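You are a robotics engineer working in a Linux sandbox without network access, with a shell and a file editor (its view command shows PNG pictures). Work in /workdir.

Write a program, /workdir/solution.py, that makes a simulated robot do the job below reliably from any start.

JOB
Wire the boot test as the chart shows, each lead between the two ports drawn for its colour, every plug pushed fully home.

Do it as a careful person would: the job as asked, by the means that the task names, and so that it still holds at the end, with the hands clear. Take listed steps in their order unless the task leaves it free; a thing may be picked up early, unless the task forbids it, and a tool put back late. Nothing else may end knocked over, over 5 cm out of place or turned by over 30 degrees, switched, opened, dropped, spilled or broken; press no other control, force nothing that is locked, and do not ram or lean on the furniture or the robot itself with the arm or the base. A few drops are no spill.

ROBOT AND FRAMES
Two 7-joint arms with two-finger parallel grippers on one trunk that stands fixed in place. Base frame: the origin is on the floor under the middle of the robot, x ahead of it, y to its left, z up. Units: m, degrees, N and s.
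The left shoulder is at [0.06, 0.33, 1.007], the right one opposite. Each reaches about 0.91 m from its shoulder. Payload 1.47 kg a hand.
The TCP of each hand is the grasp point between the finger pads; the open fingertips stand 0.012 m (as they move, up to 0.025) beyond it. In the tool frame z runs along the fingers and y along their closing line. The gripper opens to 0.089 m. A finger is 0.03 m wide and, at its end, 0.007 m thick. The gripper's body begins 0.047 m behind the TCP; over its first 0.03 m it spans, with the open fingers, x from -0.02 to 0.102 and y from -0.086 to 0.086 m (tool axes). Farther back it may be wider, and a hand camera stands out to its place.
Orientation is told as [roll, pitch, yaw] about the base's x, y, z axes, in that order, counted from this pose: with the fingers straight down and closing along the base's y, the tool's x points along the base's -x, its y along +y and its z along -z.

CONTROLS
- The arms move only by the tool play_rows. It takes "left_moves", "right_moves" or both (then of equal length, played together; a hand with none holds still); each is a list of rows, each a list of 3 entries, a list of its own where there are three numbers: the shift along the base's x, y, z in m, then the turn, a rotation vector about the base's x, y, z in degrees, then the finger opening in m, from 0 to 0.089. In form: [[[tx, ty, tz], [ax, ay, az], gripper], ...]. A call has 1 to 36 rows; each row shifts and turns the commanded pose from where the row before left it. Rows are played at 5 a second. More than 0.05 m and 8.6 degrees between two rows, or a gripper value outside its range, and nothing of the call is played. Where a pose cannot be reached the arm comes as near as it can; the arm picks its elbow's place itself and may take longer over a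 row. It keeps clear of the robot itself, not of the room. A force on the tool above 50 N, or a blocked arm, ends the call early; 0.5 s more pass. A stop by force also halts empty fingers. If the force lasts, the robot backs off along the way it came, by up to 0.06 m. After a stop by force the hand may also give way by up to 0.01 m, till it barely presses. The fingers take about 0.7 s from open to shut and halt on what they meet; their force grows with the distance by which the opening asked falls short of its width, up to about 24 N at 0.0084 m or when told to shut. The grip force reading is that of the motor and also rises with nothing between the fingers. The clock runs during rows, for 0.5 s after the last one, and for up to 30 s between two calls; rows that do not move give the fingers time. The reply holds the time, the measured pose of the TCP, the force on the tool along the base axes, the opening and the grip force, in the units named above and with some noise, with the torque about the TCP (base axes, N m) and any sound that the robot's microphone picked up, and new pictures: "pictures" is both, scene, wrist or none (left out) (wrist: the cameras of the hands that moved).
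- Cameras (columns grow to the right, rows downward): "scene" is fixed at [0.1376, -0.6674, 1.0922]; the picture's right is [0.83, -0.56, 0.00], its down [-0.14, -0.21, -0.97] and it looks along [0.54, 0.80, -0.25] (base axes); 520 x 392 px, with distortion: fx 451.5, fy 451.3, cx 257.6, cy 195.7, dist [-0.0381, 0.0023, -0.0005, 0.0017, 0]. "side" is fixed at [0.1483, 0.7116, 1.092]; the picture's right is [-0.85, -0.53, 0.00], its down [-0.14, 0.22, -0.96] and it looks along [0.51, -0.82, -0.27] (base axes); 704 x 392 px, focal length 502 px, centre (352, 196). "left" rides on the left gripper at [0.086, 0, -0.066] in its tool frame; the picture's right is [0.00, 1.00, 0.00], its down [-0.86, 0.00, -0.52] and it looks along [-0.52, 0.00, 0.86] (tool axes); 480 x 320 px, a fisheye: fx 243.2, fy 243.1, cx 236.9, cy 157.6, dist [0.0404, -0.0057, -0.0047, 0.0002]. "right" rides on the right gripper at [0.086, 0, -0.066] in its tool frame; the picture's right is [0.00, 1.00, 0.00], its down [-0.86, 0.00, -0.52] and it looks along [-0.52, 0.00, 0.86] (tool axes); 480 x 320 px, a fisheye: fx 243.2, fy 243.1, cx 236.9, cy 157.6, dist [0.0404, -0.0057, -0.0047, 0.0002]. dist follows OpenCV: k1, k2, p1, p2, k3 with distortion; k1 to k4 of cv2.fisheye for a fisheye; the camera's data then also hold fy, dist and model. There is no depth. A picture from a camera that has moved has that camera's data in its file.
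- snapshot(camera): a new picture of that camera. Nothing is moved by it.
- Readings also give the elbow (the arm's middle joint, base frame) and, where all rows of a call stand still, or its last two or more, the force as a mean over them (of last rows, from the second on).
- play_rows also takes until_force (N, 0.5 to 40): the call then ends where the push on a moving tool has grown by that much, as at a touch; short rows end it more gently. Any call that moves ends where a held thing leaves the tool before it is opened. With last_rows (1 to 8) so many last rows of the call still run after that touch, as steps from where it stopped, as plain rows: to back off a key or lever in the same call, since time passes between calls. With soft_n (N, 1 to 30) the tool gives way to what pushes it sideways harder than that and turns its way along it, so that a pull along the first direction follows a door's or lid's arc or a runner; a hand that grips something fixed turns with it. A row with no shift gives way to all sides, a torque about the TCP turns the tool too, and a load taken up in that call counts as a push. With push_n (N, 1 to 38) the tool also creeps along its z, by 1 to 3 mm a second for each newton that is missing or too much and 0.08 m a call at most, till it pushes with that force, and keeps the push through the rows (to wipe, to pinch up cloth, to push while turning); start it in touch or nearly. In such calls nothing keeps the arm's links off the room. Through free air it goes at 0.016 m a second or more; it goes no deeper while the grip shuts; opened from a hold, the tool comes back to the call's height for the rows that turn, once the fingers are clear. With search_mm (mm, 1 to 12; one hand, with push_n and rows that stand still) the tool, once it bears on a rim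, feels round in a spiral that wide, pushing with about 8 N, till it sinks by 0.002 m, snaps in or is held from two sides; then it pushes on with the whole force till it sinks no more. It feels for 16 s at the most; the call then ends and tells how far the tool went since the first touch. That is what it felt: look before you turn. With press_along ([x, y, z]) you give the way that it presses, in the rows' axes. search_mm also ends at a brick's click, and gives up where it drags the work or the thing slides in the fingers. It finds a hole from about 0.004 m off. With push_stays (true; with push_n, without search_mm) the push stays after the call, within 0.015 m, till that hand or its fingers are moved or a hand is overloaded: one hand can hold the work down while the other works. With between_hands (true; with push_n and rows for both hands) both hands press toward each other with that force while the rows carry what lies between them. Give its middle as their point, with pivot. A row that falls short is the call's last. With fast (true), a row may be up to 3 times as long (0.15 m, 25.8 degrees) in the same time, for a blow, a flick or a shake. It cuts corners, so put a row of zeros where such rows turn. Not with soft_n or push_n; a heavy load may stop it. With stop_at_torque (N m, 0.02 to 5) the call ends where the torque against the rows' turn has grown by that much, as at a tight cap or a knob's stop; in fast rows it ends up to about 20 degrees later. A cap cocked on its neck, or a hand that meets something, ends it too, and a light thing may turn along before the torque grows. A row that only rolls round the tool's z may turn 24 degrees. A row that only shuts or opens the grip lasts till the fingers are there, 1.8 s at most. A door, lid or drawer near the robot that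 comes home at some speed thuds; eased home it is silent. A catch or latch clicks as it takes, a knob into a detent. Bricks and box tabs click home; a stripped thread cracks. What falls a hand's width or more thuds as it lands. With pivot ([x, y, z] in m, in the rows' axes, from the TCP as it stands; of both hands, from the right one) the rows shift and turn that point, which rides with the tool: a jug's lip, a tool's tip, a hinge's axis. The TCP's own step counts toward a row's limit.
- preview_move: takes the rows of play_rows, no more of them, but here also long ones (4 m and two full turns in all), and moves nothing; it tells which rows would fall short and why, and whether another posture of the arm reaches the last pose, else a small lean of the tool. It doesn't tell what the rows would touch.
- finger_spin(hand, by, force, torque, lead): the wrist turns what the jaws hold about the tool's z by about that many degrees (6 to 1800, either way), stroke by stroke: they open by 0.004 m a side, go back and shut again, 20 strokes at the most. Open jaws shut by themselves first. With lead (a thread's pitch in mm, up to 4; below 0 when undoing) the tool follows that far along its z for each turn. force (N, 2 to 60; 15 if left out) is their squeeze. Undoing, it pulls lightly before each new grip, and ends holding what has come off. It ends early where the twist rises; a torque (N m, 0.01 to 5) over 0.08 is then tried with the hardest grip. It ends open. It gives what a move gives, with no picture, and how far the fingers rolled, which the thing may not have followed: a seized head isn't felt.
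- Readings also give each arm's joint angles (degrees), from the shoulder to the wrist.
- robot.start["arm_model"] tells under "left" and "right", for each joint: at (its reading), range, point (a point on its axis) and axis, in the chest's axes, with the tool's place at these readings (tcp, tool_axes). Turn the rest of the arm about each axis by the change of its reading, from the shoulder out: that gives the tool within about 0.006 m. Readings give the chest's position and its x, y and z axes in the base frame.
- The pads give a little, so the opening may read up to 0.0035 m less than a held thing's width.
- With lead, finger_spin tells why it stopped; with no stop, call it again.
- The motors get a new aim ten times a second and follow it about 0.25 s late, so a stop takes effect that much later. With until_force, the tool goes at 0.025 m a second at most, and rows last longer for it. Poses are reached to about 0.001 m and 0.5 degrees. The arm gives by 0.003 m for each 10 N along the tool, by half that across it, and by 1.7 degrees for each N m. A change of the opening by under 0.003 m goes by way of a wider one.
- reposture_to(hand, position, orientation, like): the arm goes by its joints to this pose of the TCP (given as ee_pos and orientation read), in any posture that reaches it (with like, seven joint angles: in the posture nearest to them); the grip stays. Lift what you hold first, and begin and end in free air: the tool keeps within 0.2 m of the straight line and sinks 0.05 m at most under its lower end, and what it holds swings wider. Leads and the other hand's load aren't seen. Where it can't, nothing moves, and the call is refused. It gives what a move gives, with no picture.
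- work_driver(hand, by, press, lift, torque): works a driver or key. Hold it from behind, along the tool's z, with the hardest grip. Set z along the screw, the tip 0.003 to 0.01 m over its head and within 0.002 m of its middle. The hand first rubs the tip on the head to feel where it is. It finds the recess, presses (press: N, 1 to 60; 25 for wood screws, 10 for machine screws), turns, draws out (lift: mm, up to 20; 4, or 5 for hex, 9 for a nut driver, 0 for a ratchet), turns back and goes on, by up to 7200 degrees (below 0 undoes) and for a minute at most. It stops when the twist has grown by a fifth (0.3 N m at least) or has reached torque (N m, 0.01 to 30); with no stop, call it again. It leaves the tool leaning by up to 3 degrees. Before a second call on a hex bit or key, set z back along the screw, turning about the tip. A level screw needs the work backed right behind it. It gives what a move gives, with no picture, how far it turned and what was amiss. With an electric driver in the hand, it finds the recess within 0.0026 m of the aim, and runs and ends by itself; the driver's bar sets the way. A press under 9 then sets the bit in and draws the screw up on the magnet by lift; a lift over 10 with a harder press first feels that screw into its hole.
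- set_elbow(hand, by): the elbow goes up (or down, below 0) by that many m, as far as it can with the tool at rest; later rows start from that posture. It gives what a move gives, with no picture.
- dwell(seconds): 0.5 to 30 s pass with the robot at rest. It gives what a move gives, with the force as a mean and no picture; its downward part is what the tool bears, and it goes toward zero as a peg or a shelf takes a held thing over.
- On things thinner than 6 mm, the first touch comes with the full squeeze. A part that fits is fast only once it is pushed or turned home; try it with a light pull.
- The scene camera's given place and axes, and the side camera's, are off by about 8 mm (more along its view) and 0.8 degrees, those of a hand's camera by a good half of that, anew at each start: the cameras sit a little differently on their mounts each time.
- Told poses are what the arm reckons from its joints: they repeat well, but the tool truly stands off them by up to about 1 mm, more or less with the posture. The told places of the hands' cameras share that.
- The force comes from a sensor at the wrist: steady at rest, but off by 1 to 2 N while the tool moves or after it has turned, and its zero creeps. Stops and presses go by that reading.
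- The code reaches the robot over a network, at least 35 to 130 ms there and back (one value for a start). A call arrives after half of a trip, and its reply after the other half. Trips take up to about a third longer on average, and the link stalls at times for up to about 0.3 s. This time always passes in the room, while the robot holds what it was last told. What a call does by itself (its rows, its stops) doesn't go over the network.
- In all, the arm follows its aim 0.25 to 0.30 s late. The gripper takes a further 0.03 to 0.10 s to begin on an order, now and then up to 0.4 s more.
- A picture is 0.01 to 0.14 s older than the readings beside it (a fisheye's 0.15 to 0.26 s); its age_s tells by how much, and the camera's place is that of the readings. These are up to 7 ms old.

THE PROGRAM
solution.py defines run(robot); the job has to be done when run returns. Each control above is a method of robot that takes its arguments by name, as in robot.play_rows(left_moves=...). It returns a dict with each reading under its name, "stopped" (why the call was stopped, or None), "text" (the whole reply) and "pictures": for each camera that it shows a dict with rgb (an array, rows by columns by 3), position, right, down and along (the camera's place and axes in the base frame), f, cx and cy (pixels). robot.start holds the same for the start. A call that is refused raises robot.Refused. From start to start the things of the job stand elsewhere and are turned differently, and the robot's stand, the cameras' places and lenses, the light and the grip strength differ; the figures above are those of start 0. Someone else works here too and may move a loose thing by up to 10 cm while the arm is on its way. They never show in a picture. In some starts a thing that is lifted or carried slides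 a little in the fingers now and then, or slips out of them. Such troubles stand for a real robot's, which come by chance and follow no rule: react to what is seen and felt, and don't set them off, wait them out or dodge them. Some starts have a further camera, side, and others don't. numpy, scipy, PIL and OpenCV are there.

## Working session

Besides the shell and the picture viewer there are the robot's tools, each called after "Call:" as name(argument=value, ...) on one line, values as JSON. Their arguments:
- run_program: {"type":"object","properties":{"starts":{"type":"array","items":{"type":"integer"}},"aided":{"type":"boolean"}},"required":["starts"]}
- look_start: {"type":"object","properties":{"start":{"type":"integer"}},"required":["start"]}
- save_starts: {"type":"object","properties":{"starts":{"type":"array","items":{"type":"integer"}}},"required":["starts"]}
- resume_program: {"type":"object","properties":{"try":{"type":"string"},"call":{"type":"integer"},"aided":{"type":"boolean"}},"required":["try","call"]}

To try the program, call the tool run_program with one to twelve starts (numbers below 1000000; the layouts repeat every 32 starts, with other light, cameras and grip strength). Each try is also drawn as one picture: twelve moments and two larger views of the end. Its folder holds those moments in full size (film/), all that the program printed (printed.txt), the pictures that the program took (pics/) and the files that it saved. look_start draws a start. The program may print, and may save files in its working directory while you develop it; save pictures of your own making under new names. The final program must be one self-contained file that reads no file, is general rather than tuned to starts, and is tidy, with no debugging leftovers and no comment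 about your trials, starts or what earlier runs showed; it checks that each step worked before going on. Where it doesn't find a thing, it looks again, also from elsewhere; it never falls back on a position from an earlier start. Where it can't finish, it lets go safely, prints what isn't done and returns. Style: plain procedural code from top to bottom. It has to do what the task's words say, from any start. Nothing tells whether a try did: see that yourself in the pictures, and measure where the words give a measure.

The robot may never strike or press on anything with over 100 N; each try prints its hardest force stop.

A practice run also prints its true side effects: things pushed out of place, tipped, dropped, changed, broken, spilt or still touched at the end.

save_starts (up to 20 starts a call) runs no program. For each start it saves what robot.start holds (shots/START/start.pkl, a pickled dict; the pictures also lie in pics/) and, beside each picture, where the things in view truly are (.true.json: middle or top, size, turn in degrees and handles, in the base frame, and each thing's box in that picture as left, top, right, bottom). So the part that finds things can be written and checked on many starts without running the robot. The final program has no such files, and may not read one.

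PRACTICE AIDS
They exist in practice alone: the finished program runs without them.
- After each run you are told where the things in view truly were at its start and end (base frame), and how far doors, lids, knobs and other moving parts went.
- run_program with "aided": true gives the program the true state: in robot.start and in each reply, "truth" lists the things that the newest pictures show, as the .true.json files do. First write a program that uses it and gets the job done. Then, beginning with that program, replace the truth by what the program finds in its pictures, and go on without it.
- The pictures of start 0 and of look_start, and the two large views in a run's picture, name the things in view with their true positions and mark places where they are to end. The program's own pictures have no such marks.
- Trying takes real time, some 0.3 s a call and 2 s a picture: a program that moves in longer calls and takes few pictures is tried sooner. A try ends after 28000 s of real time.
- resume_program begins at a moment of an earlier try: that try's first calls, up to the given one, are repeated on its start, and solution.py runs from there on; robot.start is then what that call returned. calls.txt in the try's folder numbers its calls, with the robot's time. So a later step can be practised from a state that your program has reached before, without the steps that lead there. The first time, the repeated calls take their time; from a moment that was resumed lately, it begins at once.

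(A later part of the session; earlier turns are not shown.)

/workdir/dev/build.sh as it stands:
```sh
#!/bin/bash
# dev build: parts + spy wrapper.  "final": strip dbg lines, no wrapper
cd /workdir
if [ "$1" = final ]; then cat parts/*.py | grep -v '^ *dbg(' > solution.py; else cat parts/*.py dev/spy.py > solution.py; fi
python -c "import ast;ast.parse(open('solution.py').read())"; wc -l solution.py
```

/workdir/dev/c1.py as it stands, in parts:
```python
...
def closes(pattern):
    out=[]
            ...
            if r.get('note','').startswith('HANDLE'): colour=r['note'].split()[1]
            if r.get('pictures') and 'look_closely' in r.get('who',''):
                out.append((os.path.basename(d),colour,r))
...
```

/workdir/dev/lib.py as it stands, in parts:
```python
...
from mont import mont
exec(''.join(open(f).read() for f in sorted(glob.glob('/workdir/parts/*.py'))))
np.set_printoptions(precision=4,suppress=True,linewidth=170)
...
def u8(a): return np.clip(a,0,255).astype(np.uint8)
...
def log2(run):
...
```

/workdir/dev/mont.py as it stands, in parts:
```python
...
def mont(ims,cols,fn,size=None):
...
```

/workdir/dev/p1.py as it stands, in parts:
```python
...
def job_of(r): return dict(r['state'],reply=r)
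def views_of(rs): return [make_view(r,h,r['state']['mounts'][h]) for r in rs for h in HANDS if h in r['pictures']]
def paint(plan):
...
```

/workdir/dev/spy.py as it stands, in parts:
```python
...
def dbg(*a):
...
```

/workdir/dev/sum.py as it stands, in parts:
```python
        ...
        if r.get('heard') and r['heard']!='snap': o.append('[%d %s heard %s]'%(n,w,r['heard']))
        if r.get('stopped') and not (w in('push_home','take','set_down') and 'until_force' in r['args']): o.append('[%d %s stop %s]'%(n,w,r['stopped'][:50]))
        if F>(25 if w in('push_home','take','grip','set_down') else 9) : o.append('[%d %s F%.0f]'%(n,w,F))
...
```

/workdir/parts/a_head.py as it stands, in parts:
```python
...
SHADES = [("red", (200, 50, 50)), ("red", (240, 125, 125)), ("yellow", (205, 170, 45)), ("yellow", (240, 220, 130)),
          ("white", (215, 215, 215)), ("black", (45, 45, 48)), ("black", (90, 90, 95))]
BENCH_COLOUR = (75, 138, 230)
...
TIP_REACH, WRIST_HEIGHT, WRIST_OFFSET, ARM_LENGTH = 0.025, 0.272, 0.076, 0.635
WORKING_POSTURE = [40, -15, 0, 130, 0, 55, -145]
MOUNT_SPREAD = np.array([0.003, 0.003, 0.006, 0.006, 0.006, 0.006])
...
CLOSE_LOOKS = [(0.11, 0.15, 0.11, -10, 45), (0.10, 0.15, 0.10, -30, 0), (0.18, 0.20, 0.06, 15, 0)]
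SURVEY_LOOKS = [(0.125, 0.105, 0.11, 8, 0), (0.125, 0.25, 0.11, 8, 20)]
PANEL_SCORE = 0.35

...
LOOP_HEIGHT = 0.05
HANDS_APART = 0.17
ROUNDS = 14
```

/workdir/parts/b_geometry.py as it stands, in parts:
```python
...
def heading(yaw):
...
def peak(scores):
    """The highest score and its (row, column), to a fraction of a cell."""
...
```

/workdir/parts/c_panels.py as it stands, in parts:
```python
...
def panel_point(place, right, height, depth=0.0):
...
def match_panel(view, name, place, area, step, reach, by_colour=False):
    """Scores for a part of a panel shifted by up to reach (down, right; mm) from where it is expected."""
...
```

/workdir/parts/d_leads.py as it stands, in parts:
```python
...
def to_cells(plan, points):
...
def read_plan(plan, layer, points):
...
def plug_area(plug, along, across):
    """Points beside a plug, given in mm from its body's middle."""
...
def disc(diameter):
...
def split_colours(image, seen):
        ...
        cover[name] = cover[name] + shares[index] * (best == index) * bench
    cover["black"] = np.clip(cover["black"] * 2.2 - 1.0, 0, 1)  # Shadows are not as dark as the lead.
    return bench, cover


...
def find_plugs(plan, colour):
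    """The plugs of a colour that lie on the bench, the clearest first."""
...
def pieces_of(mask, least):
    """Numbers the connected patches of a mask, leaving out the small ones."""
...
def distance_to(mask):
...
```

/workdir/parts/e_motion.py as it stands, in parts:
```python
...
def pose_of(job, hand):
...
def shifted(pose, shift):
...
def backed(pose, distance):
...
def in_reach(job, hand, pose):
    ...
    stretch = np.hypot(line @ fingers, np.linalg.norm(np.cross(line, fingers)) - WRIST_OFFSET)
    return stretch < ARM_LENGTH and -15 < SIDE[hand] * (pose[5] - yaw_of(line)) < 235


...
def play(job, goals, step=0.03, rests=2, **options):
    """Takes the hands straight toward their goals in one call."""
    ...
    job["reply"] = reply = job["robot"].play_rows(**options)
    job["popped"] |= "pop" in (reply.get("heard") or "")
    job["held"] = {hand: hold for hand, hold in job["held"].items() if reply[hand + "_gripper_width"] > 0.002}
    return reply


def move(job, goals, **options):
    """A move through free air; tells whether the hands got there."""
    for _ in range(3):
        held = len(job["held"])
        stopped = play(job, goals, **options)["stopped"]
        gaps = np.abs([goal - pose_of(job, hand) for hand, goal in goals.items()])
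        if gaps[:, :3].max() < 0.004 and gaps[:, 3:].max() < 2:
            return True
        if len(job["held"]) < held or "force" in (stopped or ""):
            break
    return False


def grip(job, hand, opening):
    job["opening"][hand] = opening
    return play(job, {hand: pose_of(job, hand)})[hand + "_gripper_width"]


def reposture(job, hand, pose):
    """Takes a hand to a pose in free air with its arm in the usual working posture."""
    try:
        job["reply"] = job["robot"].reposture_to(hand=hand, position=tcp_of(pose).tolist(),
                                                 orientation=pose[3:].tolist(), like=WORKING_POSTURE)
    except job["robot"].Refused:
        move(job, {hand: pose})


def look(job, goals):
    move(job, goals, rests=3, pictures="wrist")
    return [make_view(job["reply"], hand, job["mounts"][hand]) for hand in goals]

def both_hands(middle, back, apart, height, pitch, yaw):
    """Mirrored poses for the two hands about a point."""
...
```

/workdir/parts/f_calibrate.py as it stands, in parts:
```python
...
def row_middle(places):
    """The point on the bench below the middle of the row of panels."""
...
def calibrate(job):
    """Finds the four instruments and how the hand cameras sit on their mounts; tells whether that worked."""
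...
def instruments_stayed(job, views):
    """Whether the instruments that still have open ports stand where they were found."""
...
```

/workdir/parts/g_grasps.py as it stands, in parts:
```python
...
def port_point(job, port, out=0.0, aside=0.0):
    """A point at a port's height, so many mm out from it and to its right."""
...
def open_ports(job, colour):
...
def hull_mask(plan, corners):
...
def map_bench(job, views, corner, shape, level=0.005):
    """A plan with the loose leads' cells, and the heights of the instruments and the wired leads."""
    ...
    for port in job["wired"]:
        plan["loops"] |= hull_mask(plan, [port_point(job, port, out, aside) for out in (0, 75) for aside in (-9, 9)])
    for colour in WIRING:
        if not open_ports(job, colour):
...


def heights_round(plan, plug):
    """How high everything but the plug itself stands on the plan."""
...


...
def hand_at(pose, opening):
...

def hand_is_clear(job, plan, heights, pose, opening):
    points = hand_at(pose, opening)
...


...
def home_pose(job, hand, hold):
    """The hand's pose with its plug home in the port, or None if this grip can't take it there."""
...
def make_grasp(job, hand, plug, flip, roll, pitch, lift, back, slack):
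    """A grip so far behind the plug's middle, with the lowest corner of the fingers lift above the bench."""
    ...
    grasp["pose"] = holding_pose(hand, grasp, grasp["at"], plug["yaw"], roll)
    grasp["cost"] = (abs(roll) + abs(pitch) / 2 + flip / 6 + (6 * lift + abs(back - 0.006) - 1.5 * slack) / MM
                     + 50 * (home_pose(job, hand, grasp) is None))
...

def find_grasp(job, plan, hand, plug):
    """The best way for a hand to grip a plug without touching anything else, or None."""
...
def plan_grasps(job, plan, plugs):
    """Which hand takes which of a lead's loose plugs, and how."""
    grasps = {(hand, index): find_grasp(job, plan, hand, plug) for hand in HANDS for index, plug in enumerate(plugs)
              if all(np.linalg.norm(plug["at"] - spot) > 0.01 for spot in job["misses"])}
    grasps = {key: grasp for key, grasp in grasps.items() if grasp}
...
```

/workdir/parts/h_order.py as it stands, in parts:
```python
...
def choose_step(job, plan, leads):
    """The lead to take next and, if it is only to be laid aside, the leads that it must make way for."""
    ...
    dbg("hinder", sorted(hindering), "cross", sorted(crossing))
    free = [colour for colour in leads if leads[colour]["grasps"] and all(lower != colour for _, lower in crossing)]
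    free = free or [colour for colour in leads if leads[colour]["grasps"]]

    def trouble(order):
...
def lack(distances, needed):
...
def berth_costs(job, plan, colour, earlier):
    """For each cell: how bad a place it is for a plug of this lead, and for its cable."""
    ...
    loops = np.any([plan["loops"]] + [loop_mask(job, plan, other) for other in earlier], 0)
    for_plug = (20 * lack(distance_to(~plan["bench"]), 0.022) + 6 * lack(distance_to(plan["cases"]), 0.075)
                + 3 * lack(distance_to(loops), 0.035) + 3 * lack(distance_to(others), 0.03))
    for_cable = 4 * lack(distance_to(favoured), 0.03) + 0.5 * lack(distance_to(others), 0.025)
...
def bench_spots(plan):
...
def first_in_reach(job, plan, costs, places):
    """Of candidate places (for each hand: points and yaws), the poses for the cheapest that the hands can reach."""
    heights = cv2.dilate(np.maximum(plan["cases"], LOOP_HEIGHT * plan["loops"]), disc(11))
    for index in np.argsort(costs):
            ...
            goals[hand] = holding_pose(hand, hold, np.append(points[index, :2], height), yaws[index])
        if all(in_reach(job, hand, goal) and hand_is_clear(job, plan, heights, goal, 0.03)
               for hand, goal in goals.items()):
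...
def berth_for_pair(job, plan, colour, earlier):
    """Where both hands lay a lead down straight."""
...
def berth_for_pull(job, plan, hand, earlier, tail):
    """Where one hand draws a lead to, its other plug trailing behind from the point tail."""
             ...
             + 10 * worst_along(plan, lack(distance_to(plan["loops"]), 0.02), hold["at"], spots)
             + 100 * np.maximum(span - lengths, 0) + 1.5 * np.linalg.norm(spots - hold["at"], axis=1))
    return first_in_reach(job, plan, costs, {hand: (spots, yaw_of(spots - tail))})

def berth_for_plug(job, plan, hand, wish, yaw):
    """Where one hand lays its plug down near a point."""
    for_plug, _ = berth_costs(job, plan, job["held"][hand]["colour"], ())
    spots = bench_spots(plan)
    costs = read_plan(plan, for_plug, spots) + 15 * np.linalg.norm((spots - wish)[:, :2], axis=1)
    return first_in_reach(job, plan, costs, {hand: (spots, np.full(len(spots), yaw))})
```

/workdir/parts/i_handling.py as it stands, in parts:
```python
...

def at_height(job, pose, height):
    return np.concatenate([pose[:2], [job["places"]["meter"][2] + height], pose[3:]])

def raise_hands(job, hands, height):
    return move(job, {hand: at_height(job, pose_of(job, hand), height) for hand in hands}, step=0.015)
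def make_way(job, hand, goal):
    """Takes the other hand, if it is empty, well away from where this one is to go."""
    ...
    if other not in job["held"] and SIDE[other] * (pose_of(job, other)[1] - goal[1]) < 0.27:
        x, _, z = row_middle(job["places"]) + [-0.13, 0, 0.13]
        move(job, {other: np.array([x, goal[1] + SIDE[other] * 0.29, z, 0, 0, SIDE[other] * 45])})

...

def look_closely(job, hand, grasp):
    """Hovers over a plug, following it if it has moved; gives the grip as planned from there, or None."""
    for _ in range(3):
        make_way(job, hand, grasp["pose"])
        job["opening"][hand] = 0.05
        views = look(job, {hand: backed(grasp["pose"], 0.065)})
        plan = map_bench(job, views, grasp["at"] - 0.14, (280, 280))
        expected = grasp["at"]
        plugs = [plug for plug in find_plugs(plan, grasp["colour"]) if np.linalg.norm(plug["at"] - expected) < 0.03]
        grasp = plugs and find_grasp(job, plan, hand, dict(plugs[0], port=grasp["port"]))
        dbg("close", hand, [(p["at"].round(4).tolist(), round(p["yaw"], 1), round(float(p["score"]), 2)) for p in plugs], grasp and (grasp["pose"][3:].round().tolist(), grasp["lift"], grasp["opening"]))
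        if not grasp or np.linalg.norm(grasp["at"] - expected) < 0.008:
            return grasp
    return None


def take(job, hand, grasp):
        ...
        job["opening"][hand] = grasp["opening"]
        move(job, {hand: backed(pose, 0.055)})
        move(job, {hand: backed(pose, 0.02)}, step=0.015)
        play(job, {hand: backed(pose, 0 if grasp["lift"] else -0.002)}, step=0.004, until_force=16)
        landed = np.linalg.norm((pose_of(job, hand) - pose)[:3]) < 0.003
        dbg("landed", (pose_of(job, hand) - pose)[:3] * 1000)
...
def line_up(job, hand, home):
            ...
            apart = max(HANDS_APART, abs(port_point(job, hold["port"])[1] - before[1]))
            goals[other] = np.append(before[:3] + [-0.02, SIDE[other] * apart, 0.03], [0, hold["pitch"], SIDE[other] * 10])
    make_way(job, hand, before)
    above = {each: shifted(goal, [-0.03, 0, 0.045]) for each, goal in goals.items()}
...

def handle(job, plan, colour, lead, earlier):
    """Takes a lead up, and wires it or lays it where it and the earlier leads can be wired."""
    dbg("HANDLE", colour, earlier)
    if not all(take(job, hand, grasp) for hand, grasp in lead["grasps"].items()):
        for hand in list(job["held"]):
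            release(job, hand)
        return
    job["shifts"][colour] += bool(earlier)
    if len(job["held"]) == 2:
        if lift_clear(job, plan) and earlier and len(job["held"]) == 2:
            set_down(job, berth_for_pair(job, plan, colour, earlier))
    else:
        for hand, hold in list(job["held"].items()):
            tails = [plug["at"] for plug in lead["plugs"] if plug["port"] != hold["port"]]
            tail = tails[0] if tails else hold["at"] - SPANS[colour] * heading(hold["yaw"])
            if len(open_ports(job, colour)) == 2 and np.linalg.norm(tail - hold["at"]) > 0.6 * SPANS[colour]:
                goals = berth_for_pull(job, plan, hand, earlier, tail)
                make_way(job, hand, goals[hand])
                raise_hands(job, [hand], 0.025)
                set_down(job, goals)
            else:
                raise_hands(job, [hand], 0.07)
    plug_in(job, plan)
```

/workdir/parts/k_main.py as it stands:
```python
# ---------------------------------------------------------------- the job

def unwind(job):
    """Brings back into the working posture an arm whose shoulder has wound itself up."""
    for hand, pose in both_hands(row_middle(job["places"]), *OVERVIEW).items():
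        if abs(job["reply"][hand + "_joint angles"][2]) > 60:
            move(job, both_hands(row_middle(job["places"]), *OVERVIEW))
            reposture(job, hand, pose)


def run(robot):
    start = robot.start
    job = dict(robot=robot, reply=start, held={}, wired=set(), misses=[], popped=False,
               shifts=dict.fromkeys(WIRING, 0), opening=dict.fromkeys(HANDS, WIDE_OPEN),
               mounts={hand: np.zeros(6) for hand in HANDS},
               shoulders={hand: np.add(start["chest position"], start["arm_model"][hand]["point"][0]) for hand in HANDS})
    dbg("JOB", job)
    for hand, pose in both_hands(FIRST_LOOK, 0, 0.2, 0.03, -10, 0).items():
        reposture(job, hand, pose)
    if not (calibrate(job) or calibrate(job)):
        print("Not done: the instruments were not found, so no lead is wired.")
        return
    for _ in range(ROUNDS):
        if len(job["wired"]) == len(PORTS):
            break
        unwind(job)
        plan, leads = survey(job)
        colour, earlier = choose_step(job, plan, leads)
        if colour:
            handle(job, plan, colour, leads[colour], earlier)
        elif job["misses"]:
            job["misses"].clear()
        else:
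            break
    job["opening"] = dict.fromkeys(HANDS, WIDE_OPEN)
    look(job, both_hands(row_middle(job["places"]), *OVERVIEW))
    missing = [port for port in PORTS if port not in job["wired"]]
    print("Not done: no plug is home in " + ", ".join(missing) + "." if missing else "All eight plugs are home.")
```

```bash
cd /workdir && cp -r parts /tmp/parts_v1 && cat > /tmp/ed.py <<'EOF'
def sub(f,a,b):
    f='/workdir/parts/'+f+'.py'; s=open(f).read(); assert s.count(a)==1,(f,a,s.count(a)); open(f,'w').write(s.replace(a,b))
def fn(f,name,new):
    """replace top-level function"""
    import re
    f='/workdir/parts/'+f+'.py'; s=open(f).read()
    m=re.search(r'^def '+name+r'\(.*?\n\n\n',s,re.S|re.M); assert m,(f,name)
    open(f,'w').write(s[:m.start()]+(new.strip('\n')+'\n\n\n' if new.strip() else '')+s[m.end():])
EOF
cp /tmp/ed.py dev/ed.py; cd dev && python - <<'EOF'
from ed import *
sub('a_head',', ("black", (90, 90, 95))]',']')
sub('a_head','''SURVEY_LOOKS = [(0.125, 0.105, 0.11, 8, 0), (0.125, 0.25, 0.11, 8, 20)]
''','''SURVEYS = [[(0.125, 0.105, 0.11, 8, 0), (0.125, 0.25, 0.11, 8, 20)],
           [(0.10, 0.13, 0.15, 20, 10), (0.15, 0.30, 0.15, 5, 60)]]
PORT_LOOK = (0.045, 0.16, 0.14, 12, 90)
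REST = (0.10, 0.20, 0.17, 12, 20)
''')
sub('a_head','WORKING_POSTURE = [40, -15, 0, 130, 0, 55, -145]','WORKING_POSTURE = [0, 15, 0, 110, 0, 55, -145]')
sub('a_head','''HANDS_APART = 0.17
ROUNDS = 14
''','''HANDS_APART = 0.17
CRUISE = 0.125
GRIP_BACK = 0.007
ROUNDS = 22
''')
sub('d_leads','''    cover["black"] = np.clip(cover["black"] * 2.2 - 1.0, 0, 1)  # Shadows are not as dark as the lead.
''','''    # The black lead, with its highlights, hides more of the bench's blue than a shadow does.
    blueness = (image[..., 2] - image[..., 0]) / (ground[..., 2] - ground[..., 0])
    cover["black"] = (cover["black"] > 0) * np.clip(1.2 - 2.2 * blueness, 0, 1)
''')
sub('e_motion','-15 < SIDE[hand]','-20 < SIDE[hand]')
sub('e_motion','''    job["popped"] |= "pop" in (reply.get("heard") or "")
    job["held"] = {hand: hold for hand, hold in job["held"].items() if reply[hand + "_gripper_width"] > 0.002}
''','''    job["heard"].update(sound for sound in ("snap", "pop") if sound in (reply.get("heard") or ""))
    for hand, hold in list(job["held"].items()):
        if reply[hand + "_gripper_width"] < PLUGS[hold["colour"]]["gripped"] - 0.002:
            del job["held"][hand]
            job["opening"][hand] = 0.026
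''')
fn('e_motion','move','''
def move(job, goals, **options):
    """A move through free air; tells whether the hands got there with all that they held."""
    held = len(job["held"])
    for _ in range(3):
        stopped = play(job, goals, **options)["stopped"]
        if len(job["held"]) < held or "force" in (stopped or ""):
            break
        gaps = np.abs([goal - pose_of(job, hand) for hand, goal in goals.items()])
        if gaps[:, :3].max() < 0.004 and gaps[:, 3:].max() < 2:
            return True
    dbg("SHORT")
    return False


def at_height(job, pose, height):
    return np.concatenate([pose[:2], [job["places"]["meter"][2] + height], pose[3:]])


def raise_hands(job, hands, height):
    goals = {hand: at_height(job, pose_of(job, hand), height) for hand in hands}
    goals = {hand: goal for hand, goal in goals.items() if goal[2] > pose_of(job, hand)[2] + 0.005}
    return not goals or move(job, goals, step=0.015)


def cruise(job, goals):
    """Takes empty hands to above their goals, higher than the instruments."""
    raise_hands(job, goals, CRUISE - 0.015)
    return move(job, {hand: np.maximum(goal, at_height(job, goal, CRUISE)) for hand, goal in goals.items()})
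''')
fn('i_handling','at_height','')
fn('i_handling','raise_hands','')

# ---- grasps
sub('g_grasps','''        plan["loops"] |= hull_mask(plan, [port_point(job, port, out, aside) for out in (0, 75) for aside in (-9, 9)])
''','''        plug = hull_mask(plan, [port_point(job, port, out, aside) for out in (0, 50) for aside in (-9, 9)])
        plan["cases"] = np.maximum(plan["cases"], LOOP_HEIGHT * plug)
        plan["loops"] |= plug
''')
fn('g_grasps','heights_round','''
def leads_round(job, plan, plug):
    """How high the leads stand on the plan, but for the plug itself."""
    own = hull_mask(plan, plug_area(plug, (-40, 32), (-13, 13)).reshape(-1, 3))
    body = hull_mask(plan, plug_area(plug, (-22, 32), (-10, 10)).reshape(-1, 3))
    layers = []
    for colour, mask in plan["leads"].items():
        rest = ~(own if colour == plug["colour"] else body)
        thick = cv2.morphologyEx(mask.astype(np.uint8), cv2.MORPH_OPEN, disc(11))
        layers += [CABLE * (mask & rest), 0.012 * thick * rest]
        if not open_ports(job, colour):
            layers.append(LOOP_HEIGHT / 2 * (distance_to(pieces_of(mask & rest, 150)) < 0.004))
    return np.max(layers, 0)
''')
fn('g_grasps','hand_is_clear','''
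def clashes(job, plan, heights, pose, opening):
    """How many of the hand's points lie in things of these heights."""
    points = hand_at(pose, opening)
    below = ndimage.map_coordinates(heights, to_cells(plan, points).T, order=0)
    return np.count_nonzero(points[:, 2] - job["places"]["meter"][2] < below - 0.2 * MM)
''')
sub('g_grasps','abs(back - 0.006)','back')
fn('g_grasps','find_grasp','''
def find_grasp(job, plan, hand, plug, may_brush):
    """The best way for a hand to grip a plug, or None. It keeps off the other leads, unless it may brush them."""
    shape = PLUGS[plug["colour"]]
    ways = [(0, pitch, lift, slack) for pitch, lift in ((0, 0), (-8, 0), (-15, 0), (0, CABLE))
            for slack in (0.012, 0.006)]
    ways += [(side * roll, 0, 0, 0.007) for roll in (6, 11, 16, 21, 26, 30) for side in (1, -1)
             if roll <= shape["roll"]]
    leads, grasps = leads_round(job, plan, plug), []
    for flip, (roll, pitch, lift, slack), back in itertools.product((0, 180), ways, (GRIP_BACK, 0.013)):
        grasp = make_grasp(job, hand, plug, flip, roll, pitch, lift, back, slack)
        pose, openings = grasp["pose"], (grasp["opening"], shape["width"])
        if in_reach(job, hand, pose) and not clashes(job, plan, plan["cases"], pose, grasp["opening"]):
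            brushes = sum(clashes(job, plan, leads, pose, opening) for opening in openings)
            if brushes <= 60 * may_brush:
                grasps.append(dict(grasp, cost=grasp["cost"] + 20 * bool(brushes) + 3 * brushes))
    return min(grasps, key=lambda grasp: grasp["cost"], default=None)
''')
sub('g_grasps','''    grasps = {(hand, index): find_grasp(job, plan, hand, plug) for hand in HANDS for index, plug in enumerate(plugs)
''','''    grasps = {(hand, index): find_grasp(job, plan, hand, plug, job["stuck"] > 0)
              for hand in HANDS for index, plug in enumerate(plugs)
''')

# ---- order
fn('h_order','survey','''
def loose_plugs(job, plan, colour):
    """A lead's plugs that lie on the bench, from left to right, each with the port that it is meant for."""
    ports = open_ports(job, colour)
    plugs = sorted(find_plugs(plan, colour)[:len(ports)], key=lambda plug: -plug["at"][1])
    if len(plugs) == 1 and plugs[0]["yaw"] < 0:
        ports.reverse()
    return [dict(plug, port=port) for plug, port in zip(plugs, ports)]


def survey(job):
    """Looks over the bench; gives its plan and, for each lead not yet wired, its loose plugs and their grips."""
    for stands in SURVEYS:
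        views = [view for stand in stands for view in look(job, both_hands(row_middle(job["places"]), *stand))]
        if stands is SURVEYS[0] and not instruments_stayed(job, views):
            calibrate(job)
        plan = map_bench(job, views, row_middle(job["places"]) - [0.29, 0.50, 0], (340, 900))
        leads = {colour: dict(plugs=loose_plugs(job, plan, colour)) for colour in WIRING if open_ports(job, colour)}
        if sum(len(lead["plugs"]) for lead in leads.values()) == len(PORTS) - len(job["wired"]):
            break
        dbg("UNSEEN")
    for colour, lead in leads.items():
        lead["grasps"] = plan_grasps(job, plan, lead["plugs"])
        dbg("lead", colour, [(np.round((p["at"] - job["places"]["meter"][:3])[:2] * 1000).tolist(), round(p["yaw"]), round(float(p["score"]), 2)) for p in lead["plugs"]], {h[0]: (g["pose"][3:5].tolist(), g["flip"], g["lift"], round(g["cost"])) for h, g in lead["grasps"].items()})
    return plan, leads
''')
sub('h_order','''    free = [colour for colour in leads if leads[colour]["grasps"] and all(lower != colour for _, lower in crossing)]
    free = free or [colour for colour in leads if leads[colour]["grasps"]]
''','''    within_grasp = [colour for colour in leads if leads[colour]["grasps"]]
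    for colour in within_grasp:
        if len(open_ports(job, colour)) == 1:
            return colour, ()
    free = [colour for colour in within_grasp if all(lower != colour for _, lower in crossing)] or within_grasp
''')
sub('h_order','and hand_is_clear(job, plan, heights, goal, 0.03)','and not clashes(job, plan, heights, goal, 0.03)')
sub('h_order','cv2.dilate(np.maximum(plan["cases"], LOOP_HEIGHT * plan["loops"]), disc(11))','cv2.dilate(plan["cases"], disc(11))')
sub('h_order','''    for_plug = (20 * lack(distance_to(~plan["bench"]), 0.022) + 6 * lack(distance_to(plan["cases"]), 0.075)
''','''    beyond = ~plan["bench"]
    beyond[:, :int(to_cells(plan, panel_point(job["places"]["meter"], LABEL_FEEDER[0][1], 0))[1])] = True
    for_plug = (20 * lack(distance_to(beyond), 0.025) + 6 * lack(distance_to(plan["cases"]), 0.075)
''')
sub('h_order','''             + 100 * np.maximum(span - lengths, 0) +''','''             + 100 * np.maximum(span + 0.03 - lengths, 0) +''')
fn('h_order','berth_for_plug','''
def berth_for_plug(job, plan, hand, wish, yaw):
    """Where one hand lays its plug down, near a point and a yaw."""
    for_plug, _ = berth_costs(job, plan, job["held"][hand]["colour"], ())
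    spots = bench_spots(plan)
    turns = np.repeat([0, -15, 15, -35, 35], len(spots))
    spots = np.tile(spots, (5, 1))
    costs = read_plan(plan, for_plug, spots) + 25 * np.linalg.norm((spots - wish)[:, :2], axis=1) + abs(turns) / 20
    return first_in_reach(job, plan, costs, {hand: (spots, yaw + turns)})
''')

# ---- handling
sub('i_handling','''        x, _, z = row_middle(job["places"]) + [-0.13, 0, 0.13]
        move(job,''','''        x, _, z = row_middle(job["places"]) + [-0.13, 0, CRUISE]
        cruise(job,''')
fn('i_handling','look_closely','''
def look_closely(job, hand, grasp):
    """Hovers over a plug, following it if it has moved a little; gives the grip as planned from there, or None."""
    for _ in range(3):
        hover, expected = {hand: backed(grasp["pose"], 0.065)}, grasp["at"]
        make_way(job, hand, grasp["pose"])
        job["opening"][hand] = 0.05
        cruise(job, hover)
        plan = map_bench(job, look(job, hover), expected - 0.14, (280, 280), level=0.0065)
        plugs = [plug for plug in find_plugs(plan, grasp["colour"]) if np.linalg.norm(plug["at"] - expected) < 0.03]
        grasp = plugs and find_grasp(job, plan, hand, dict(plugs[0], port=grasp["port"]), True)
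        dbg("close", hand, [(p["at"].round(4).tolist(), round(float(p["yaw"]), 1), round(float(p["score"]), 2)) for p in plugs], grasp and (grasp["pose"][3:].round().tolist(), grasp["lift"], round(grasp["opening"], 3), round(grasp["cost"])))
        if not grasp or np.linalg.norm(grasp["at"] - expected) < 0.008 and abs(grasp["pose"] - hover[hand])[5] < 20:
            return grasp
    return None
''')
sub('i_handling','''        move(job, {hand: backed(pose, 0.055)})
        move(job, {hand: backed(pose, 0.02)}, step=0.015)
        play(job, {hand: backed(pose, 0 if grasp["lift"] else -0.002)}, step=0.004, until_force=16)
''','''        if move(job, {hand: backed(pose, 0.055)}) and move(job, {hand: backed(pose, 0.02)}, step=0.015):
            play(job, {hand: backed(pose, 0 if grasp["lift"] else -0.002)}, step=0.004, until_force=16)
''')
sub('i_handling','''            goals[other] = np.append(before[:3] + [-0.02, SIDE[other] * apart, 0.03], [0, hold["pitch"], SIDE[other] * 10])
''','''            beside = np.append(before[:3] + [0, SIDE[other] * apart, 0.03], [0, hold["pitch"], SIDE[other] * 10])
            waits = [beside - [back, 0, 0, 0, lean, 0] for back, lean in ((0.02, 0), (0.04, 8), (0.06, 16))]
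            goals[other] = next((wait for wait in waits if in_reach(job, other, wait)), waits[-1])
''')
fn('i_handling','push_home','''
def port_is_ahead(job, view, port):
    """Whether a port shows between the fingers where it is expected."""
    name, right = PORTS[port]
    scores = match_panel(view, name, job["places"][name], (right, PORT_HEIGHT + 2, 6, 10), 0.4, (6, 6))
    score, cell = peak(scores)
    dbg("port", port, float(score), 0.4 * (cell - np.array(scores.shape) // 2))
    return score > 0.3 and 0.4 * np.abs(cell - np.array(scores.shape) // 2).max() < 3


def push_home(job, hand, home):
    """Feels for the port and pushes the held plug on till it snaps; tells whether the port holds it."""
    ahead, pin = heading(home[5]), PLUGS[job["held"][hand]["colour"]]["pin"]
    at_rest = np.array(job["reply"][hand + "_wrist_force"])

    def push():
        return (at_rest - job["reply"][hand + "_wrist_force"]) @ ahead

    def advance(distance):
        play(job, {hand: shifted(pose_of(job, hand), distance * ahead)}, step=0.002)

    job["heard"].discard("snap")
    play(job, {hand: shifted(home, 0.006 * ahead)}, step=0.003, until_force=7)
    touch = pose_of(job, hand)
    for _ in range(12):
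        dbg("push", round((home - pose_of(job, hand))[:3] @ ahead * 1000, 1), round(push(), 1), job["heard"])
        if ("snap" in job["heard"] or hand not in job["held"] or push() > 26
                or (pose_of(job, hand) - touch)[:3] @ ahead > pin):
            break
        advance(0.003)
    advance(-0.35 * MM * max(push(), 0))
    if "snap" in job["heard"]:
        return True
    advance(-0.003)
    dbg("NOSNAP", push())
    return push() < -3


def insert(job, hand, home):
    """Puts a plug that is lined up into its port. A second try aims higher, for a plug that has slid down."""
    hold = job["held"][hand]
    for rise in (0, 0.003):
        aim = shifted(home, rise * UP)
        view, = look(job, {hand: shifted(aim, -(PLUGS[hold["colour"]]["pin"] + 0.01) * heading(home[5]))})
        dbg("INHAND", hand, job["held"].get(hand))
        if hand not in job["held"]:
            break
        if not port_is_ahead(job, view, hold["port"]) and job["doubts"].count(hold["port"]) < 2:
            job["doubts"].append(hold["port"])
            dbg("DOUBT")
            break
        if push_home(job, hand, aim):
            job["wired"].add(hold["port"])
            release(job, hand)
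            return True
    move(job, {hand: shifted(pose_of(job, hand), -0.03 * heading(home[5]))}, step=0.008)
    return False
''')
fn('i_handling','plug_in','''
def plug_in(job):
    """Plugs in what the hands hold, as far as they reach its ports and nothing goes amiss."""
    for hand, hold in list(job["held"].items()):
        home = home_pose(job, hand, hold)
        if home is not None and not (hand in job["held"] and line_up(job, hand, home) and insert(job, hand, home)):
            return


def lay_aside(job, plan, colour, earlier):
    """Lays down what the hands still hold, to be taken afresh."""
    raise_hands(job, job["held"], 0.08)
    if len(job["held"]) == 2:
        set_down(job, berth_for_pair(job, plan, colour, earlier))
    for hand, hold in list(job["held"].items()):
        wish, yaw = pose_of(job, hand)[:3], pose_of(job, hand)[5] - hold["flip"]
        if len(open_ports(job, colour)) == 1:
            # Turned toward its wired end, since the cable springs back.
            wish = port_point(job, hold["port"], 150 if hold["flip"] else 115)
            yaw = -30 if hold["port"] == WIRING[colour][0] else 30
        goals = berth_for_plug(job, plan, hand, wish, yaw)
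        make_way(job, hand, goals[hand])
        set_down(job, goals)
''')
fn('i_handling','handle','''
def handle(job, plan, colour, lead, earlier):
    """Takes a lead up, and wires it or lays it where it and the earlier leads can be wired."""
    dbg("HANDLE", colour, earlier)
    if not all(take(job, hand, grasp) for hand, grasp in lead["grasps"].items()):
        for hand in list(job["held"]):
            release(job, hand)
        return
    job["shifts"][colour] += bool(earlier)
    if len(job["held"]) == 2:
        if lift_clear(job, plan) and not earlier:
            plug_in(job)
    elif job["held"]:
        (hand, hold), = job["held"].items()
        tails = [plug["at"] for plug in lead["plugs"] if plug["port"] != hold["port"]]
        tail = tails[0] if tails else hold["at"] - SPANS[colour] * heading(hold["yaw"])
        if len(open_ports(job, colour)) == 2 and np.linalg.norm(tail - hold["at"]) > 0.6 * SPANS[colour]:
            goals = berth_for_pull(job, plan, hand, earlier, tail)
            make_way(job, hand, goals[hand])
            if raise_hands(job, [hand], 0.025):
                set_down(job, goals)
        elif raise_hands(job, [hand], 0.07):
            plug_in(job)
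    lay_aside(job, plan, colour, earlier)
''')
open('/workdir/parts/j_check.py','w').write('''# ---------------------------------------------------------------- checking the ports

def sticking_out(job, plan, colour, port):
    """How far a plug of this colour stands off its home in a port, or None if there is none."""
    outs = np.arange(12, 60)
    points = np.array([[port_point(job, port, out, aside) for aside in range(-13, 14)] for out in outs])
    widths = read_plan(plan, plan["cover"][colour], points).sum(1)
    _, (rear,) = peak(-ndimage.gaussian_filter1d(widths, 1.5, order=1, mode="nearest"))
    dbg("rear", port, round(outs[0] + rear, 1), widths[::4].round())
    if np.median(widths[max(int(rear) - 12, 0):int(rear) + 1]) < 7.5:
        return None
    return (outs[0] + rear - 1) * MM - PLUGS[colour]["length"]


def look_at_ports(job):
    """For each port with a plug of the right colour: how far that stands off its home."""
    middle = row_middle(job["places"])
    middle[1] = (port_point(job, "supply -")[1] + port_point(job, "logger DATA")[1]) / 2
    views = look(job, both_hands(middle, *PORT_LOOK))
    plan = map_bench(job, views, middle - [0.22, 0.35, 0], (240, 700), level=PORT_HEIGHT * MM)
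    gaps = {port: sticking_out(job, plan, colour, port) for colour in WIRING for port in WIRING[colour]}
    return {port: gap for port, gap in gaps.items() if gap is not None}


def press_again(job, colour, port, gap):
    """Grips a plug that stands in its port, and pushes it home."""
    shape = PLUGS[colour]
    hold = dict(colour=colour, port=port, flip=0, pitch=0, offset=np.array([-GRIP_BACK, 0, -shape["thickness"] / 2]))
    hand = min(HANDS, key=lambda hand: np.linalg.norm(job["shoulders"][hand] - port_point(job, port)))
    home = home_pose(job, hand, hold)
    dbg("PRESS", port, gap)
    if home is None:
        return
    goal = {hand: shifted(home, -gap * heading(home[5]))}
    make_way(job, hand, home)
    job["opening"][hand] = shape["width"] + 0.016
    if cruise(job, goal) and not play(job, goal, step=0.005, until_force=8)["stopped"]:
        if grip(job, hand, 0.0) > shape["gripped"]:
            job["held"][hand] = hold
            push_home(job, hand, home)
    release(job, hand)


def check_ports(job):
    """Finds anew which ports hold their plugs and presses home any that stand out; gives the ports seen done."""
    gaps = look_at_ports(job)
    job["wired"] = set(gaps)
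    job["heard"].clear()
    for colour in WIRING:
        for port in WIRING[colour]:
            if gaps.get(port, 0) > HOME_GAP:
                press_again(job, colour, port, gaps[port])
    return {port for port, gap in gaps.items() if gap <= HOME_GAP}


''')
sub('a_head','GRIP_BACK = 0.007\n','GRIP_BACK = 0.007\nHOME_GAP = 0.003\n')
open('/workdir/parts/k_main.py','w').write('''# ---------------------------------------------------------------- the job

def rest(job):
    """Takes the open hands clear of the work, and unwinds an arm whose shoulder has turned far."""
    poses = both_hands(row_middle(job["places"]), *REST)
    raise_hands(job, HANDS, CRUISE - 0.015)
    job["opening"] = dict.fromkeys(HANDS, WIDE_OPEN)
    move(job, poses)
    for hand, pose in poses.items():
        if np.abs(job["reply"][hand + "_joint angles"])[[0, 2]].max() > 70:
            reposture(job, hand, pose)


def wire_up(job):
    """Works till all plugs are seen home or the rounds are used up; gives the ports that are done."""
    for _ in range(ROUNDS):
        rest(job)
        if len(job["wired"]) == len(PORTS) or "pop" in job["heard"] or job["stuck"]:
            if check_ports(job) == set(PORTS):
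                return set(PORTS)
            rest(job)
        plan, leads = survey(job)
        colour, earlier = choose_step(job, plan, leads)
        job["stuck"] = 0 if colour else job["stuck"] + 1
        if colour:
            handle(job, plan, colour, leads[colour], earlier)
        elif job["stuck"] < 3:
            job["misses"].clear()
        else:
            break
    rest(job)
    return check_ports(job)


def run(robot):
    start = robot.start
    shoulders = {hand: np.add(start["chest position"], start["arm_model"][hand]["point"][0]) for hand in HANDS}
    job = dict(robot=robot, reply=start, shoulders=shoulders, mounts={hand: np.zeros(6) for hand in HANDS},
               opening=dict.fromkeys(HANDS, WIDE_OPEN), held={}, heard=set(), wired=set(),
               misses=[], doubts=[], shifts=dict.fromkeys(WIRING, 0), stuck=0)
    dbg("JOB", job)
    for hand, pose in both_hands(FIRST_LOOK, 0, 0.2, 0.03, -10, 0).items():
        reposture(job, hand, pose)
    if not (calibrate(job) or calibrate(job)):
        print("Not done: the instruments were not found, so no lead is wired.")
        return
    done = wire_up(job)
    rest(job)
    missing = [port for port in PORTS if port not in done]
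    print("Not done: no plug is home in " + ", ".join(missing) + "." if missing else "All eight plugs are home.")
''')
sub('h_order','''    free = [colour for colour in within_grasp if all''','''    if not within_grasp:
        return None, ()
    free = [colour for colour in within_grasp if all''')
EOF
cd .. && dev/build.sh && python -m pyflakes solution.py 2>/dev/null | head
```

```text
1303 solution.py
```

Call:
run_program(starts=[6,7,9], aided=true)

```text
start 6: the program ran to its end; ended at 496 s after 227 calls; force stops 0; side effects: none; picture: runs/012_start6/film.png
truly, at the start (base frame, m): red lead middle [0.513, 0.018, 0.742]; red plug middle [0.534, 0.182, 0.746], turned -7.0 degrees; red plug middle [0.493, -0.147, 0.746], turned 173.0 degrees; yellow lead middle [0.565, -0.085, 0.742]; yellow plug middle [0.549, 0.08, 0.746], turned 7.0 degrees; yellow plug middle [0.588, -0.249, 0.746], turned -165.0 degrees; white lead middle [0.582, -0.012, 0.742]; white plug middle [0.572, 0.15, 0.744], turned 3.0 degrees; white plug middle [0.6, -0.173, 0.744], turned -170.0 degrees; black lead middle [0.432, -0.071, 0.742]; black plug middle [0.433, 0.174, 0.746], turned 0.0 degrees; black plug middle [0.431, -0.318, 0.746], turned 180.0 degrees; boot logger middle [0.708, -0.239, 0.788], turned -89.0 degrees; address label middle [0.68, -0.385, 0.815], turned -90.0 degrees; board tester middle [0.715, -0.091, 0.782], turned -90.0 degrees; brown mailer left inner wall middle [0.547, -0.477, 0.741], turned to -0.0 degrees (shut 90.0, open 0.0)
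truly, at the end (base frame, m): red lead middle [0.549, 0.131, 0.77]; red plug middle [0.643, 0.167, 0.782], turned -90.0 degrees; red plug middle [0.643, 0.09, 0.782], turned -90.0 degrees; yellow lead middle [0.549, -0.007, 0.77]; yellow plug middle [0.643, 0.034, 0.782], turned -90.0 degrees; yellow plug middle [0.643, -0.037, 0.782], turned -90.0 degrees; white lead middle [0.546, -0.194, 0.768]; white plug middle [0.638, -0.145, 0.782], turned -91.0 degrees; white plug middle [0.633, -0.24, 0.782], turned -89.0 degrees; black lead middle [0.539, 0.063, 0.759]; black plug middle [0.643, 0.223, 0.782], turned -90.0 degrees; black plug middle [0.643, -0.091, 0.782], turned -90.0 degrees; address label middle [0.68, -0.385, 0.815], turned -90.0 degrees; boot logger middle [0.708, -0.239, 0.788], turned -89.0 degrees; power supply middle [0.715, 0.195, 0.795], turned -90.0 degrees; current meter middle [0.715, 0.062, 0.788], turned -90.0 degrees
truly, parts that move: brown mailer left inner wall turns from 90 (shut) to 0 (open) degrees: -0 at the start, -0 to -0 on the way, -0 at the end; brown mailer left wall top turns from 90 (shut) to 0 (open) degrees: -0 at the start, -0 to -0 on the way, -0 at the end; brown mailer left outer wall turns from 90 (shut) to 0 (open) degrees: -0 at the start, -0 to -0 on the way, -0 at the end; brown mailer left front ear turns from 90 (shut) to 0 (open) degrees: -0 at the start, -0 to -0 on the way, -0 at the end
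Not done: no plug is home in meter OUT, tester +, logger DATA.

start 7: the program ran to its end; ended at 588 s after 291 calls; force stops 0; side effects: none; picture: runs/012_start7/film.png
truly, at the start (base frame, m): red lead middle [0.626, -0.048, 0.742]; red plug middle [0.592, 0.114, 0.746], turned 12.0 degrees; red plug middle [0.661, -0.21, 0.746], turned -168.0 degrees; yellow lead middle [0.575, -0.273, 0.742]; yellow plug middle [0.536, -0.112, 0.746], turned 13.0 degrees; yellow plug middle [0.614, -0.435, 0.746], turned -166.0 degrees; white lead middle [0.561, -0.195, 0.744]; white plug middle [0.565, -0.034, 0.744], turned 4.0 degrees; white plug middle [0.531, -0.354, 0.744], turned 165.0 degrees; black lead middle [0.546, -0.114, 0.744]; black plug middle [0.631, 0.117, 0.746], turned -14.0 degrees; black plug middle [0.51, -0.36, 0.746], turned 166.0 degrees; power supply middle [0.765, 0.095, 0.795], turned -90.0 degrees; current meter middle [0.765, -0.038, 0.788], turned -90.0 degrees; back rest middle [0.725, 0.325, 0.79], turned -90.0 degrees; board tester middle [0.765, -0.191, 0.782], turned -90.0 degrees
truly, at the end (base frame, m): red lead middle [0.599, 0.03, 0.769]; red plug middle [0.693, 0.067, 0.782], turned -90.0 degrees; red plug middle [0.693, -0.01, 0.782], turned -90.0 degrees; yellow lead middle [0.599, -0.107, 0.77]; yellow plug middle [0.693, -0.066, 0.782], turned -90.0 degrees; yellow plug middle [0.693, -0.137, 0.782], turned -90.0 degrees; white lead middle [0.601, -0.296, 0.765]; white plug middle [0.689, -0.245, 0.782], turned -91.0 degrees; white plug middle [0.689, -0.331, 0.782], turned -90.0 degrees; black lead middle [0.586, -0.032, 0.76]; black plug middle [0.693, 0.123, 0.782], turned -90.0 degrees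; black plug middle [0.693, -0.191, 0.782], turned -91.0 degrees; address label middle [0.73, -0.485, 0.815], turned -90.0 degrees; boot logger middle [0.765, -0.331, 0.788], turned -90.0 degrees; power supply middle [0.765, 0.095, 0.795], turned -90.0 degrees; current meter middle [0.765, -0.038, 0.788], turned -90.0 degrees
truly, parts that move: brown mailer left inner wall turns from 90 (shut) to 0 (open) degrees: -0 at the start, -0 to -0 on the way, -0 at the end; brown mailer left outer wall turns from 90 (shut) to 0 (open) degrees: -0 at the start, -0 to -0 on the way, -0 at the end; brown mailer left front ear turns from 90 (shut) to 0 (open) degrees: -0 at the start, -0 to -0 on the way, -0 at the end; brown mailer left wall top turns from 90 (shut) to 0 (open) degrees: -0 at the start, -0 to -0 on the way, -0 at the end
Not done: no plug is home in meter OUT, tester +.

start 9: the program ran to its end; ended at 590 s after 265 calls; force stops 0; side effects: none; picture: runs/012_start9/film.png
truly, at the start (base frame, m): red lead middle [0.564, -0.057, 0.745]; red plug middle [0.535, 0.106, 0.746], turned 6.0 degrees; red plug middle [0.622, -0.213, 0.746], turned -156.0 degrees; yellow lead middle [0.582, -0.188, 0.743]; yellow plug middle [0.563, -0.024, 0.746], turned 2.0 degrees; yellow plug middle [0.611, -0.352, 0.746], turned -170.0 degrees; white lead middle [0.517, -0.248, 0.742]; white plug middle [0.483, -0.089, 0.744], turned 12.0 degrees; white plug middle [0.552, -0.407, 0.744], turned -168.0 degrees; black lead middle [0.55, -0.201, 0.742]; black plug middle [0.517, 0.042, 0.746], turned 10.0 degrees; black plug middle [0.604, -0.442, 0.746], turned -170.0 degrees; address label middle [0.68, -0.485, 0.815], turned -90.0 degrees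; boot logger middle [0.707, -0.339, 0.788], turned -91.0 degrees; power supply middle [0.715, 0.095, 0.795], turned -90.0 degrees; brown mailer left inner wall middle [0.547, -0.577, 0.741], turned to -0.0 degrees (shut 90.0, open 0.0)
truly, at the end (base frame, m): red lead middle [0.549, 0.031, 0.769]; red plug middle [0.643, 0.067, 0.782], turned -90.0 degrees; red plug middle [0.643, -0.01, 0.782], turned -90.0 degrees; yellow lead middle [0.549, -0.108, 0.768]; yellow plug middle [0.643, -0.066, 0.782], turned -90.0 degrees; yellow plug middle [0.643, -0.137, 0.782], turned -90.0 degrees; white lead middle [0.545, -0.291, 0.769]; white plug middle [0.639, -0.244, 0.782], turned -93.0 degrees; white plug middle [0.631, -0.338, 0.782], turned -91.0 degrees; black lead middle [0.538, -0.037, 0.759]; black plug middle [0.643, 0.123, 0.782], turned -90.0 degrees; black plug middle [0.643, -0.191, 0.782], turned -90.0 degrees; boot logger middle [0.707, -0.339, 0.788], turned -91.0 degrees; address label middle [0.68, -0.485, 0.815], turned -90.0 degrees; power supply middle [0.715, 0.095, 0.795], turned -90.0 degrees; current meter middle [0.715, -0.038, 0.788], turned -90.0 degrees
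truly, parts that move: brown mailer left inner wall turns from 90 (shut) to 0 (open) degrees: -0 at the start, -0 to -0 on the way, -0 at the end; brown mailer left wall top turns from 90 (shut) to 0 (open) degrees: -0 at the start, -0 to -0 on the way, -0 at the end; brown mailer left front ear turns from 90 (shut) to 0 (open) degrees: -0 at the start, -0 to -0 on the way, -0 at the end; brown mailer left outer wall turns from 90 (shut) to 0 (open) degrees: -0 at the start, -0 to -0 on the way, -0 at the end
Not done: no plug is home in meter OUT, tester +.
```

```bash
cd /workdir; python dev/sum.py '012_*'; python dev/show.py 012_start6 0 999 notes | grep -e rear | head -8;  python dev/show.py 012_start6 0 999 notes | grep -e push | sed 's/   # push//; s/set()//' | tr '\n' ';' ; cat > dev/p2.py <<'EOF'
from p1 import *
def portplan(r):
    job=job_of(r); middle=row_middle(job["places"]); middle[1]=(port_point(job,"supply -")[1]+port_point(job,"logger DATA")[1])/2
    return job,map_bench(job,views_of([r]),middle-[0.22,0.35,0],(240,700),level=PORT_HEIGHT*MM)
if __name__=='__main__':
    r=[r for r in log2(sys.argv[1]) if r.get('pictures') and 'look_at_ports' in r.get('who','')][int(sys.argv[2])]
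    job,plan=portplan(r)
    a=np.vstack([u8(plan['image'])[::-1,::-1][:130],u8(paint(plan))[::-1,::-1][:130]])
    b=np.hstack([np.rot90(r['pictures']['left']['rgb'],-1),np.rot90(r['pictures']['right']['rgb'],1)])[100:380]
    mont([a.copy(),b.copy()],1,'view/a.png')
EOF
python dev/p2.py 012_start6 0
```

```text
012_start6 11:y [32 advance F10] [43 advance F12] 50:w>r 66:r [87 advance F12] [98 advance F11] [99 advance F11] 105:w [126 advance F10] [127 advance F10] [128 advance F11] 142:w [155 advance F12] [156 advance F10] 162:b [183 advance F11] [184 advance F9] [193 advance F12] [194 advance F10] [202 MOVED tester [0.0543, -0.1942]] [204 UNSEEN] [206 UNSEEN] [211 MOVED tester [0.0948, -0.3849]] [213 UNSEEN] [215 UNSEEN] [220 MOVED tester [0.208, -0.6193]] [222 UNSEEN] [224 UNSEEN]
012_start7 11:w 27:b>ryw [53 UNSEEN] [56 SHORT] 57:r [79 advance F10] [89 advance F10] [90 advance F10] [96 UNSEEN] [99 SHORT] 100:w [109 MISS left] 113:w>yb 129:y [150 advance F11] [151 advance F9] [159 inhand [0.5, 1.4, 0.4] -90.0 90 0.0136] [162 advance F11] [163 advance F9] 169:w [188 inhand [2.4, 0.9, 0.6] -91.0 90 0.0172] [191 advance F12] [192 advance F10] 206:w [219 advance F11] [220 advance F9] 226:b [247 advance F12] [248 advance F9] [254 inhand [2.0, 1.8, 0.7] -90.0 90 0.0136] [258 advance F10] [266 UNSEEN] [269 SHORT] [270 UNSEEN] [275 UNSEEN] [278 SHORT] [279 UNSEEN] [284 UNSEEN] [287 SHORT] [288 UNSEEN]
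012_start9 12:y>rw 38:b>rwy 64:r [85 advance F12] [86 advance F9] [96 advance F10] 103:w [124 advance F11] 139:w [153 advance F10] [154 advance F9] 160:y [181 advance F10] [182 advance F11] [183 advance F14] [193 advance F11] 200:b [221 advance F11] [231 advance F12] [232 advance F9] [240 MOVED tester [-0.1357, -0.6975]] [242 UNSEEN] [244 UNSEEN] [249 MOVED tester [0.2332, -0.542]] [251 UNSEEN] [253 UNSEEN] [258 MOVED tester [0.0294, -0.353]] [260 UNSEEN] [262 UNSEEN]
   # rear supply + 29.6 [0.0, 13.0, 13.0, 13.0, 12.0, 6.0, 5.0, 4.0, 4.0, 4.0, 4.0, 4.0]
   # rear meter IN 29.5 [0.0, 12.0, 12.0, 12.0, 11.0, 6.0, 5.0, 4.0, 3.0, 4.0, 4.0, 4.0]
   # rear meter OUT 39.0 [0.0, 0.0, 0.0, 0.0, 0.0, 0.0, 4.0, 4.0, 3.0, 3.0, 3.0, 3.0]
   # rear tester + 36.5 [0.0, 0.0, 0.0, 0.0, 0.0, 0.0, 0.0, 0.0, 0.0, 0.0, 0.0, 0.0]
   # rear tester DATA 31.2 [0.0, 18.0, 18.0, 18.0, 18.0, 6.0, 6.0, 4.0, 4.0, 4.0, 4.0, 3.0]
   # rear logger DATA 31.4 [0.0, 6.0, 7.0, 8.0, 10.0, 6.0, 5.0, 5.0, 5.0, 5.0, 4.0, 2.0]
   # rear supply - 29.2 [0.0, 12.0, 12.0, 12.0, 10.0, 5.0, 4.0, 2.0, 1.0, 1.0, 1.0, 1.0]
   # rear tester - 29.4 [0.0, 11.0, 11.0, 12.0, 11.0, 5.0, 4.0, 3.0, 2.0, 2.0, 2.0, 2.0]
 1.8 -3.9 ; 1.9 2.5 ; 1.9 7.7 ; -2.1 6.3 {'snap'}; 4.0 -2.2 ; 4.0 4.5 ; 3.3 10.8 ; -0.6 8.2 {'snap'}; 3.4 -3.7 ; 3.4 4.2 ; 2.8 9.4 ; -1.0 6.3 {'snap'}; 2.8 -0.7 ; 2.7 6.4 ; 2.8 11.3 ; -1.6 10.4 {'snap'}; 6.6 0.3 ; 6.5 8.4 ; 5.2 9.8 ; 2.5 10.5 ; -0.1 11.7 {'snap'}; 4.0 -2.6 ; 4.0 3.5 ; 2.9 10.2 ; 0.2 8.6 {'snap'}; 4.2 -4.2 ; 4.2 3.4 ; 4.2 8.6 ; 0.1 7.2 {'snap'}; 4.2 -0.5 ; 4.1 6.4 ; 3.5 11.9 ; -0.6 10.7 {'snap'};
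```

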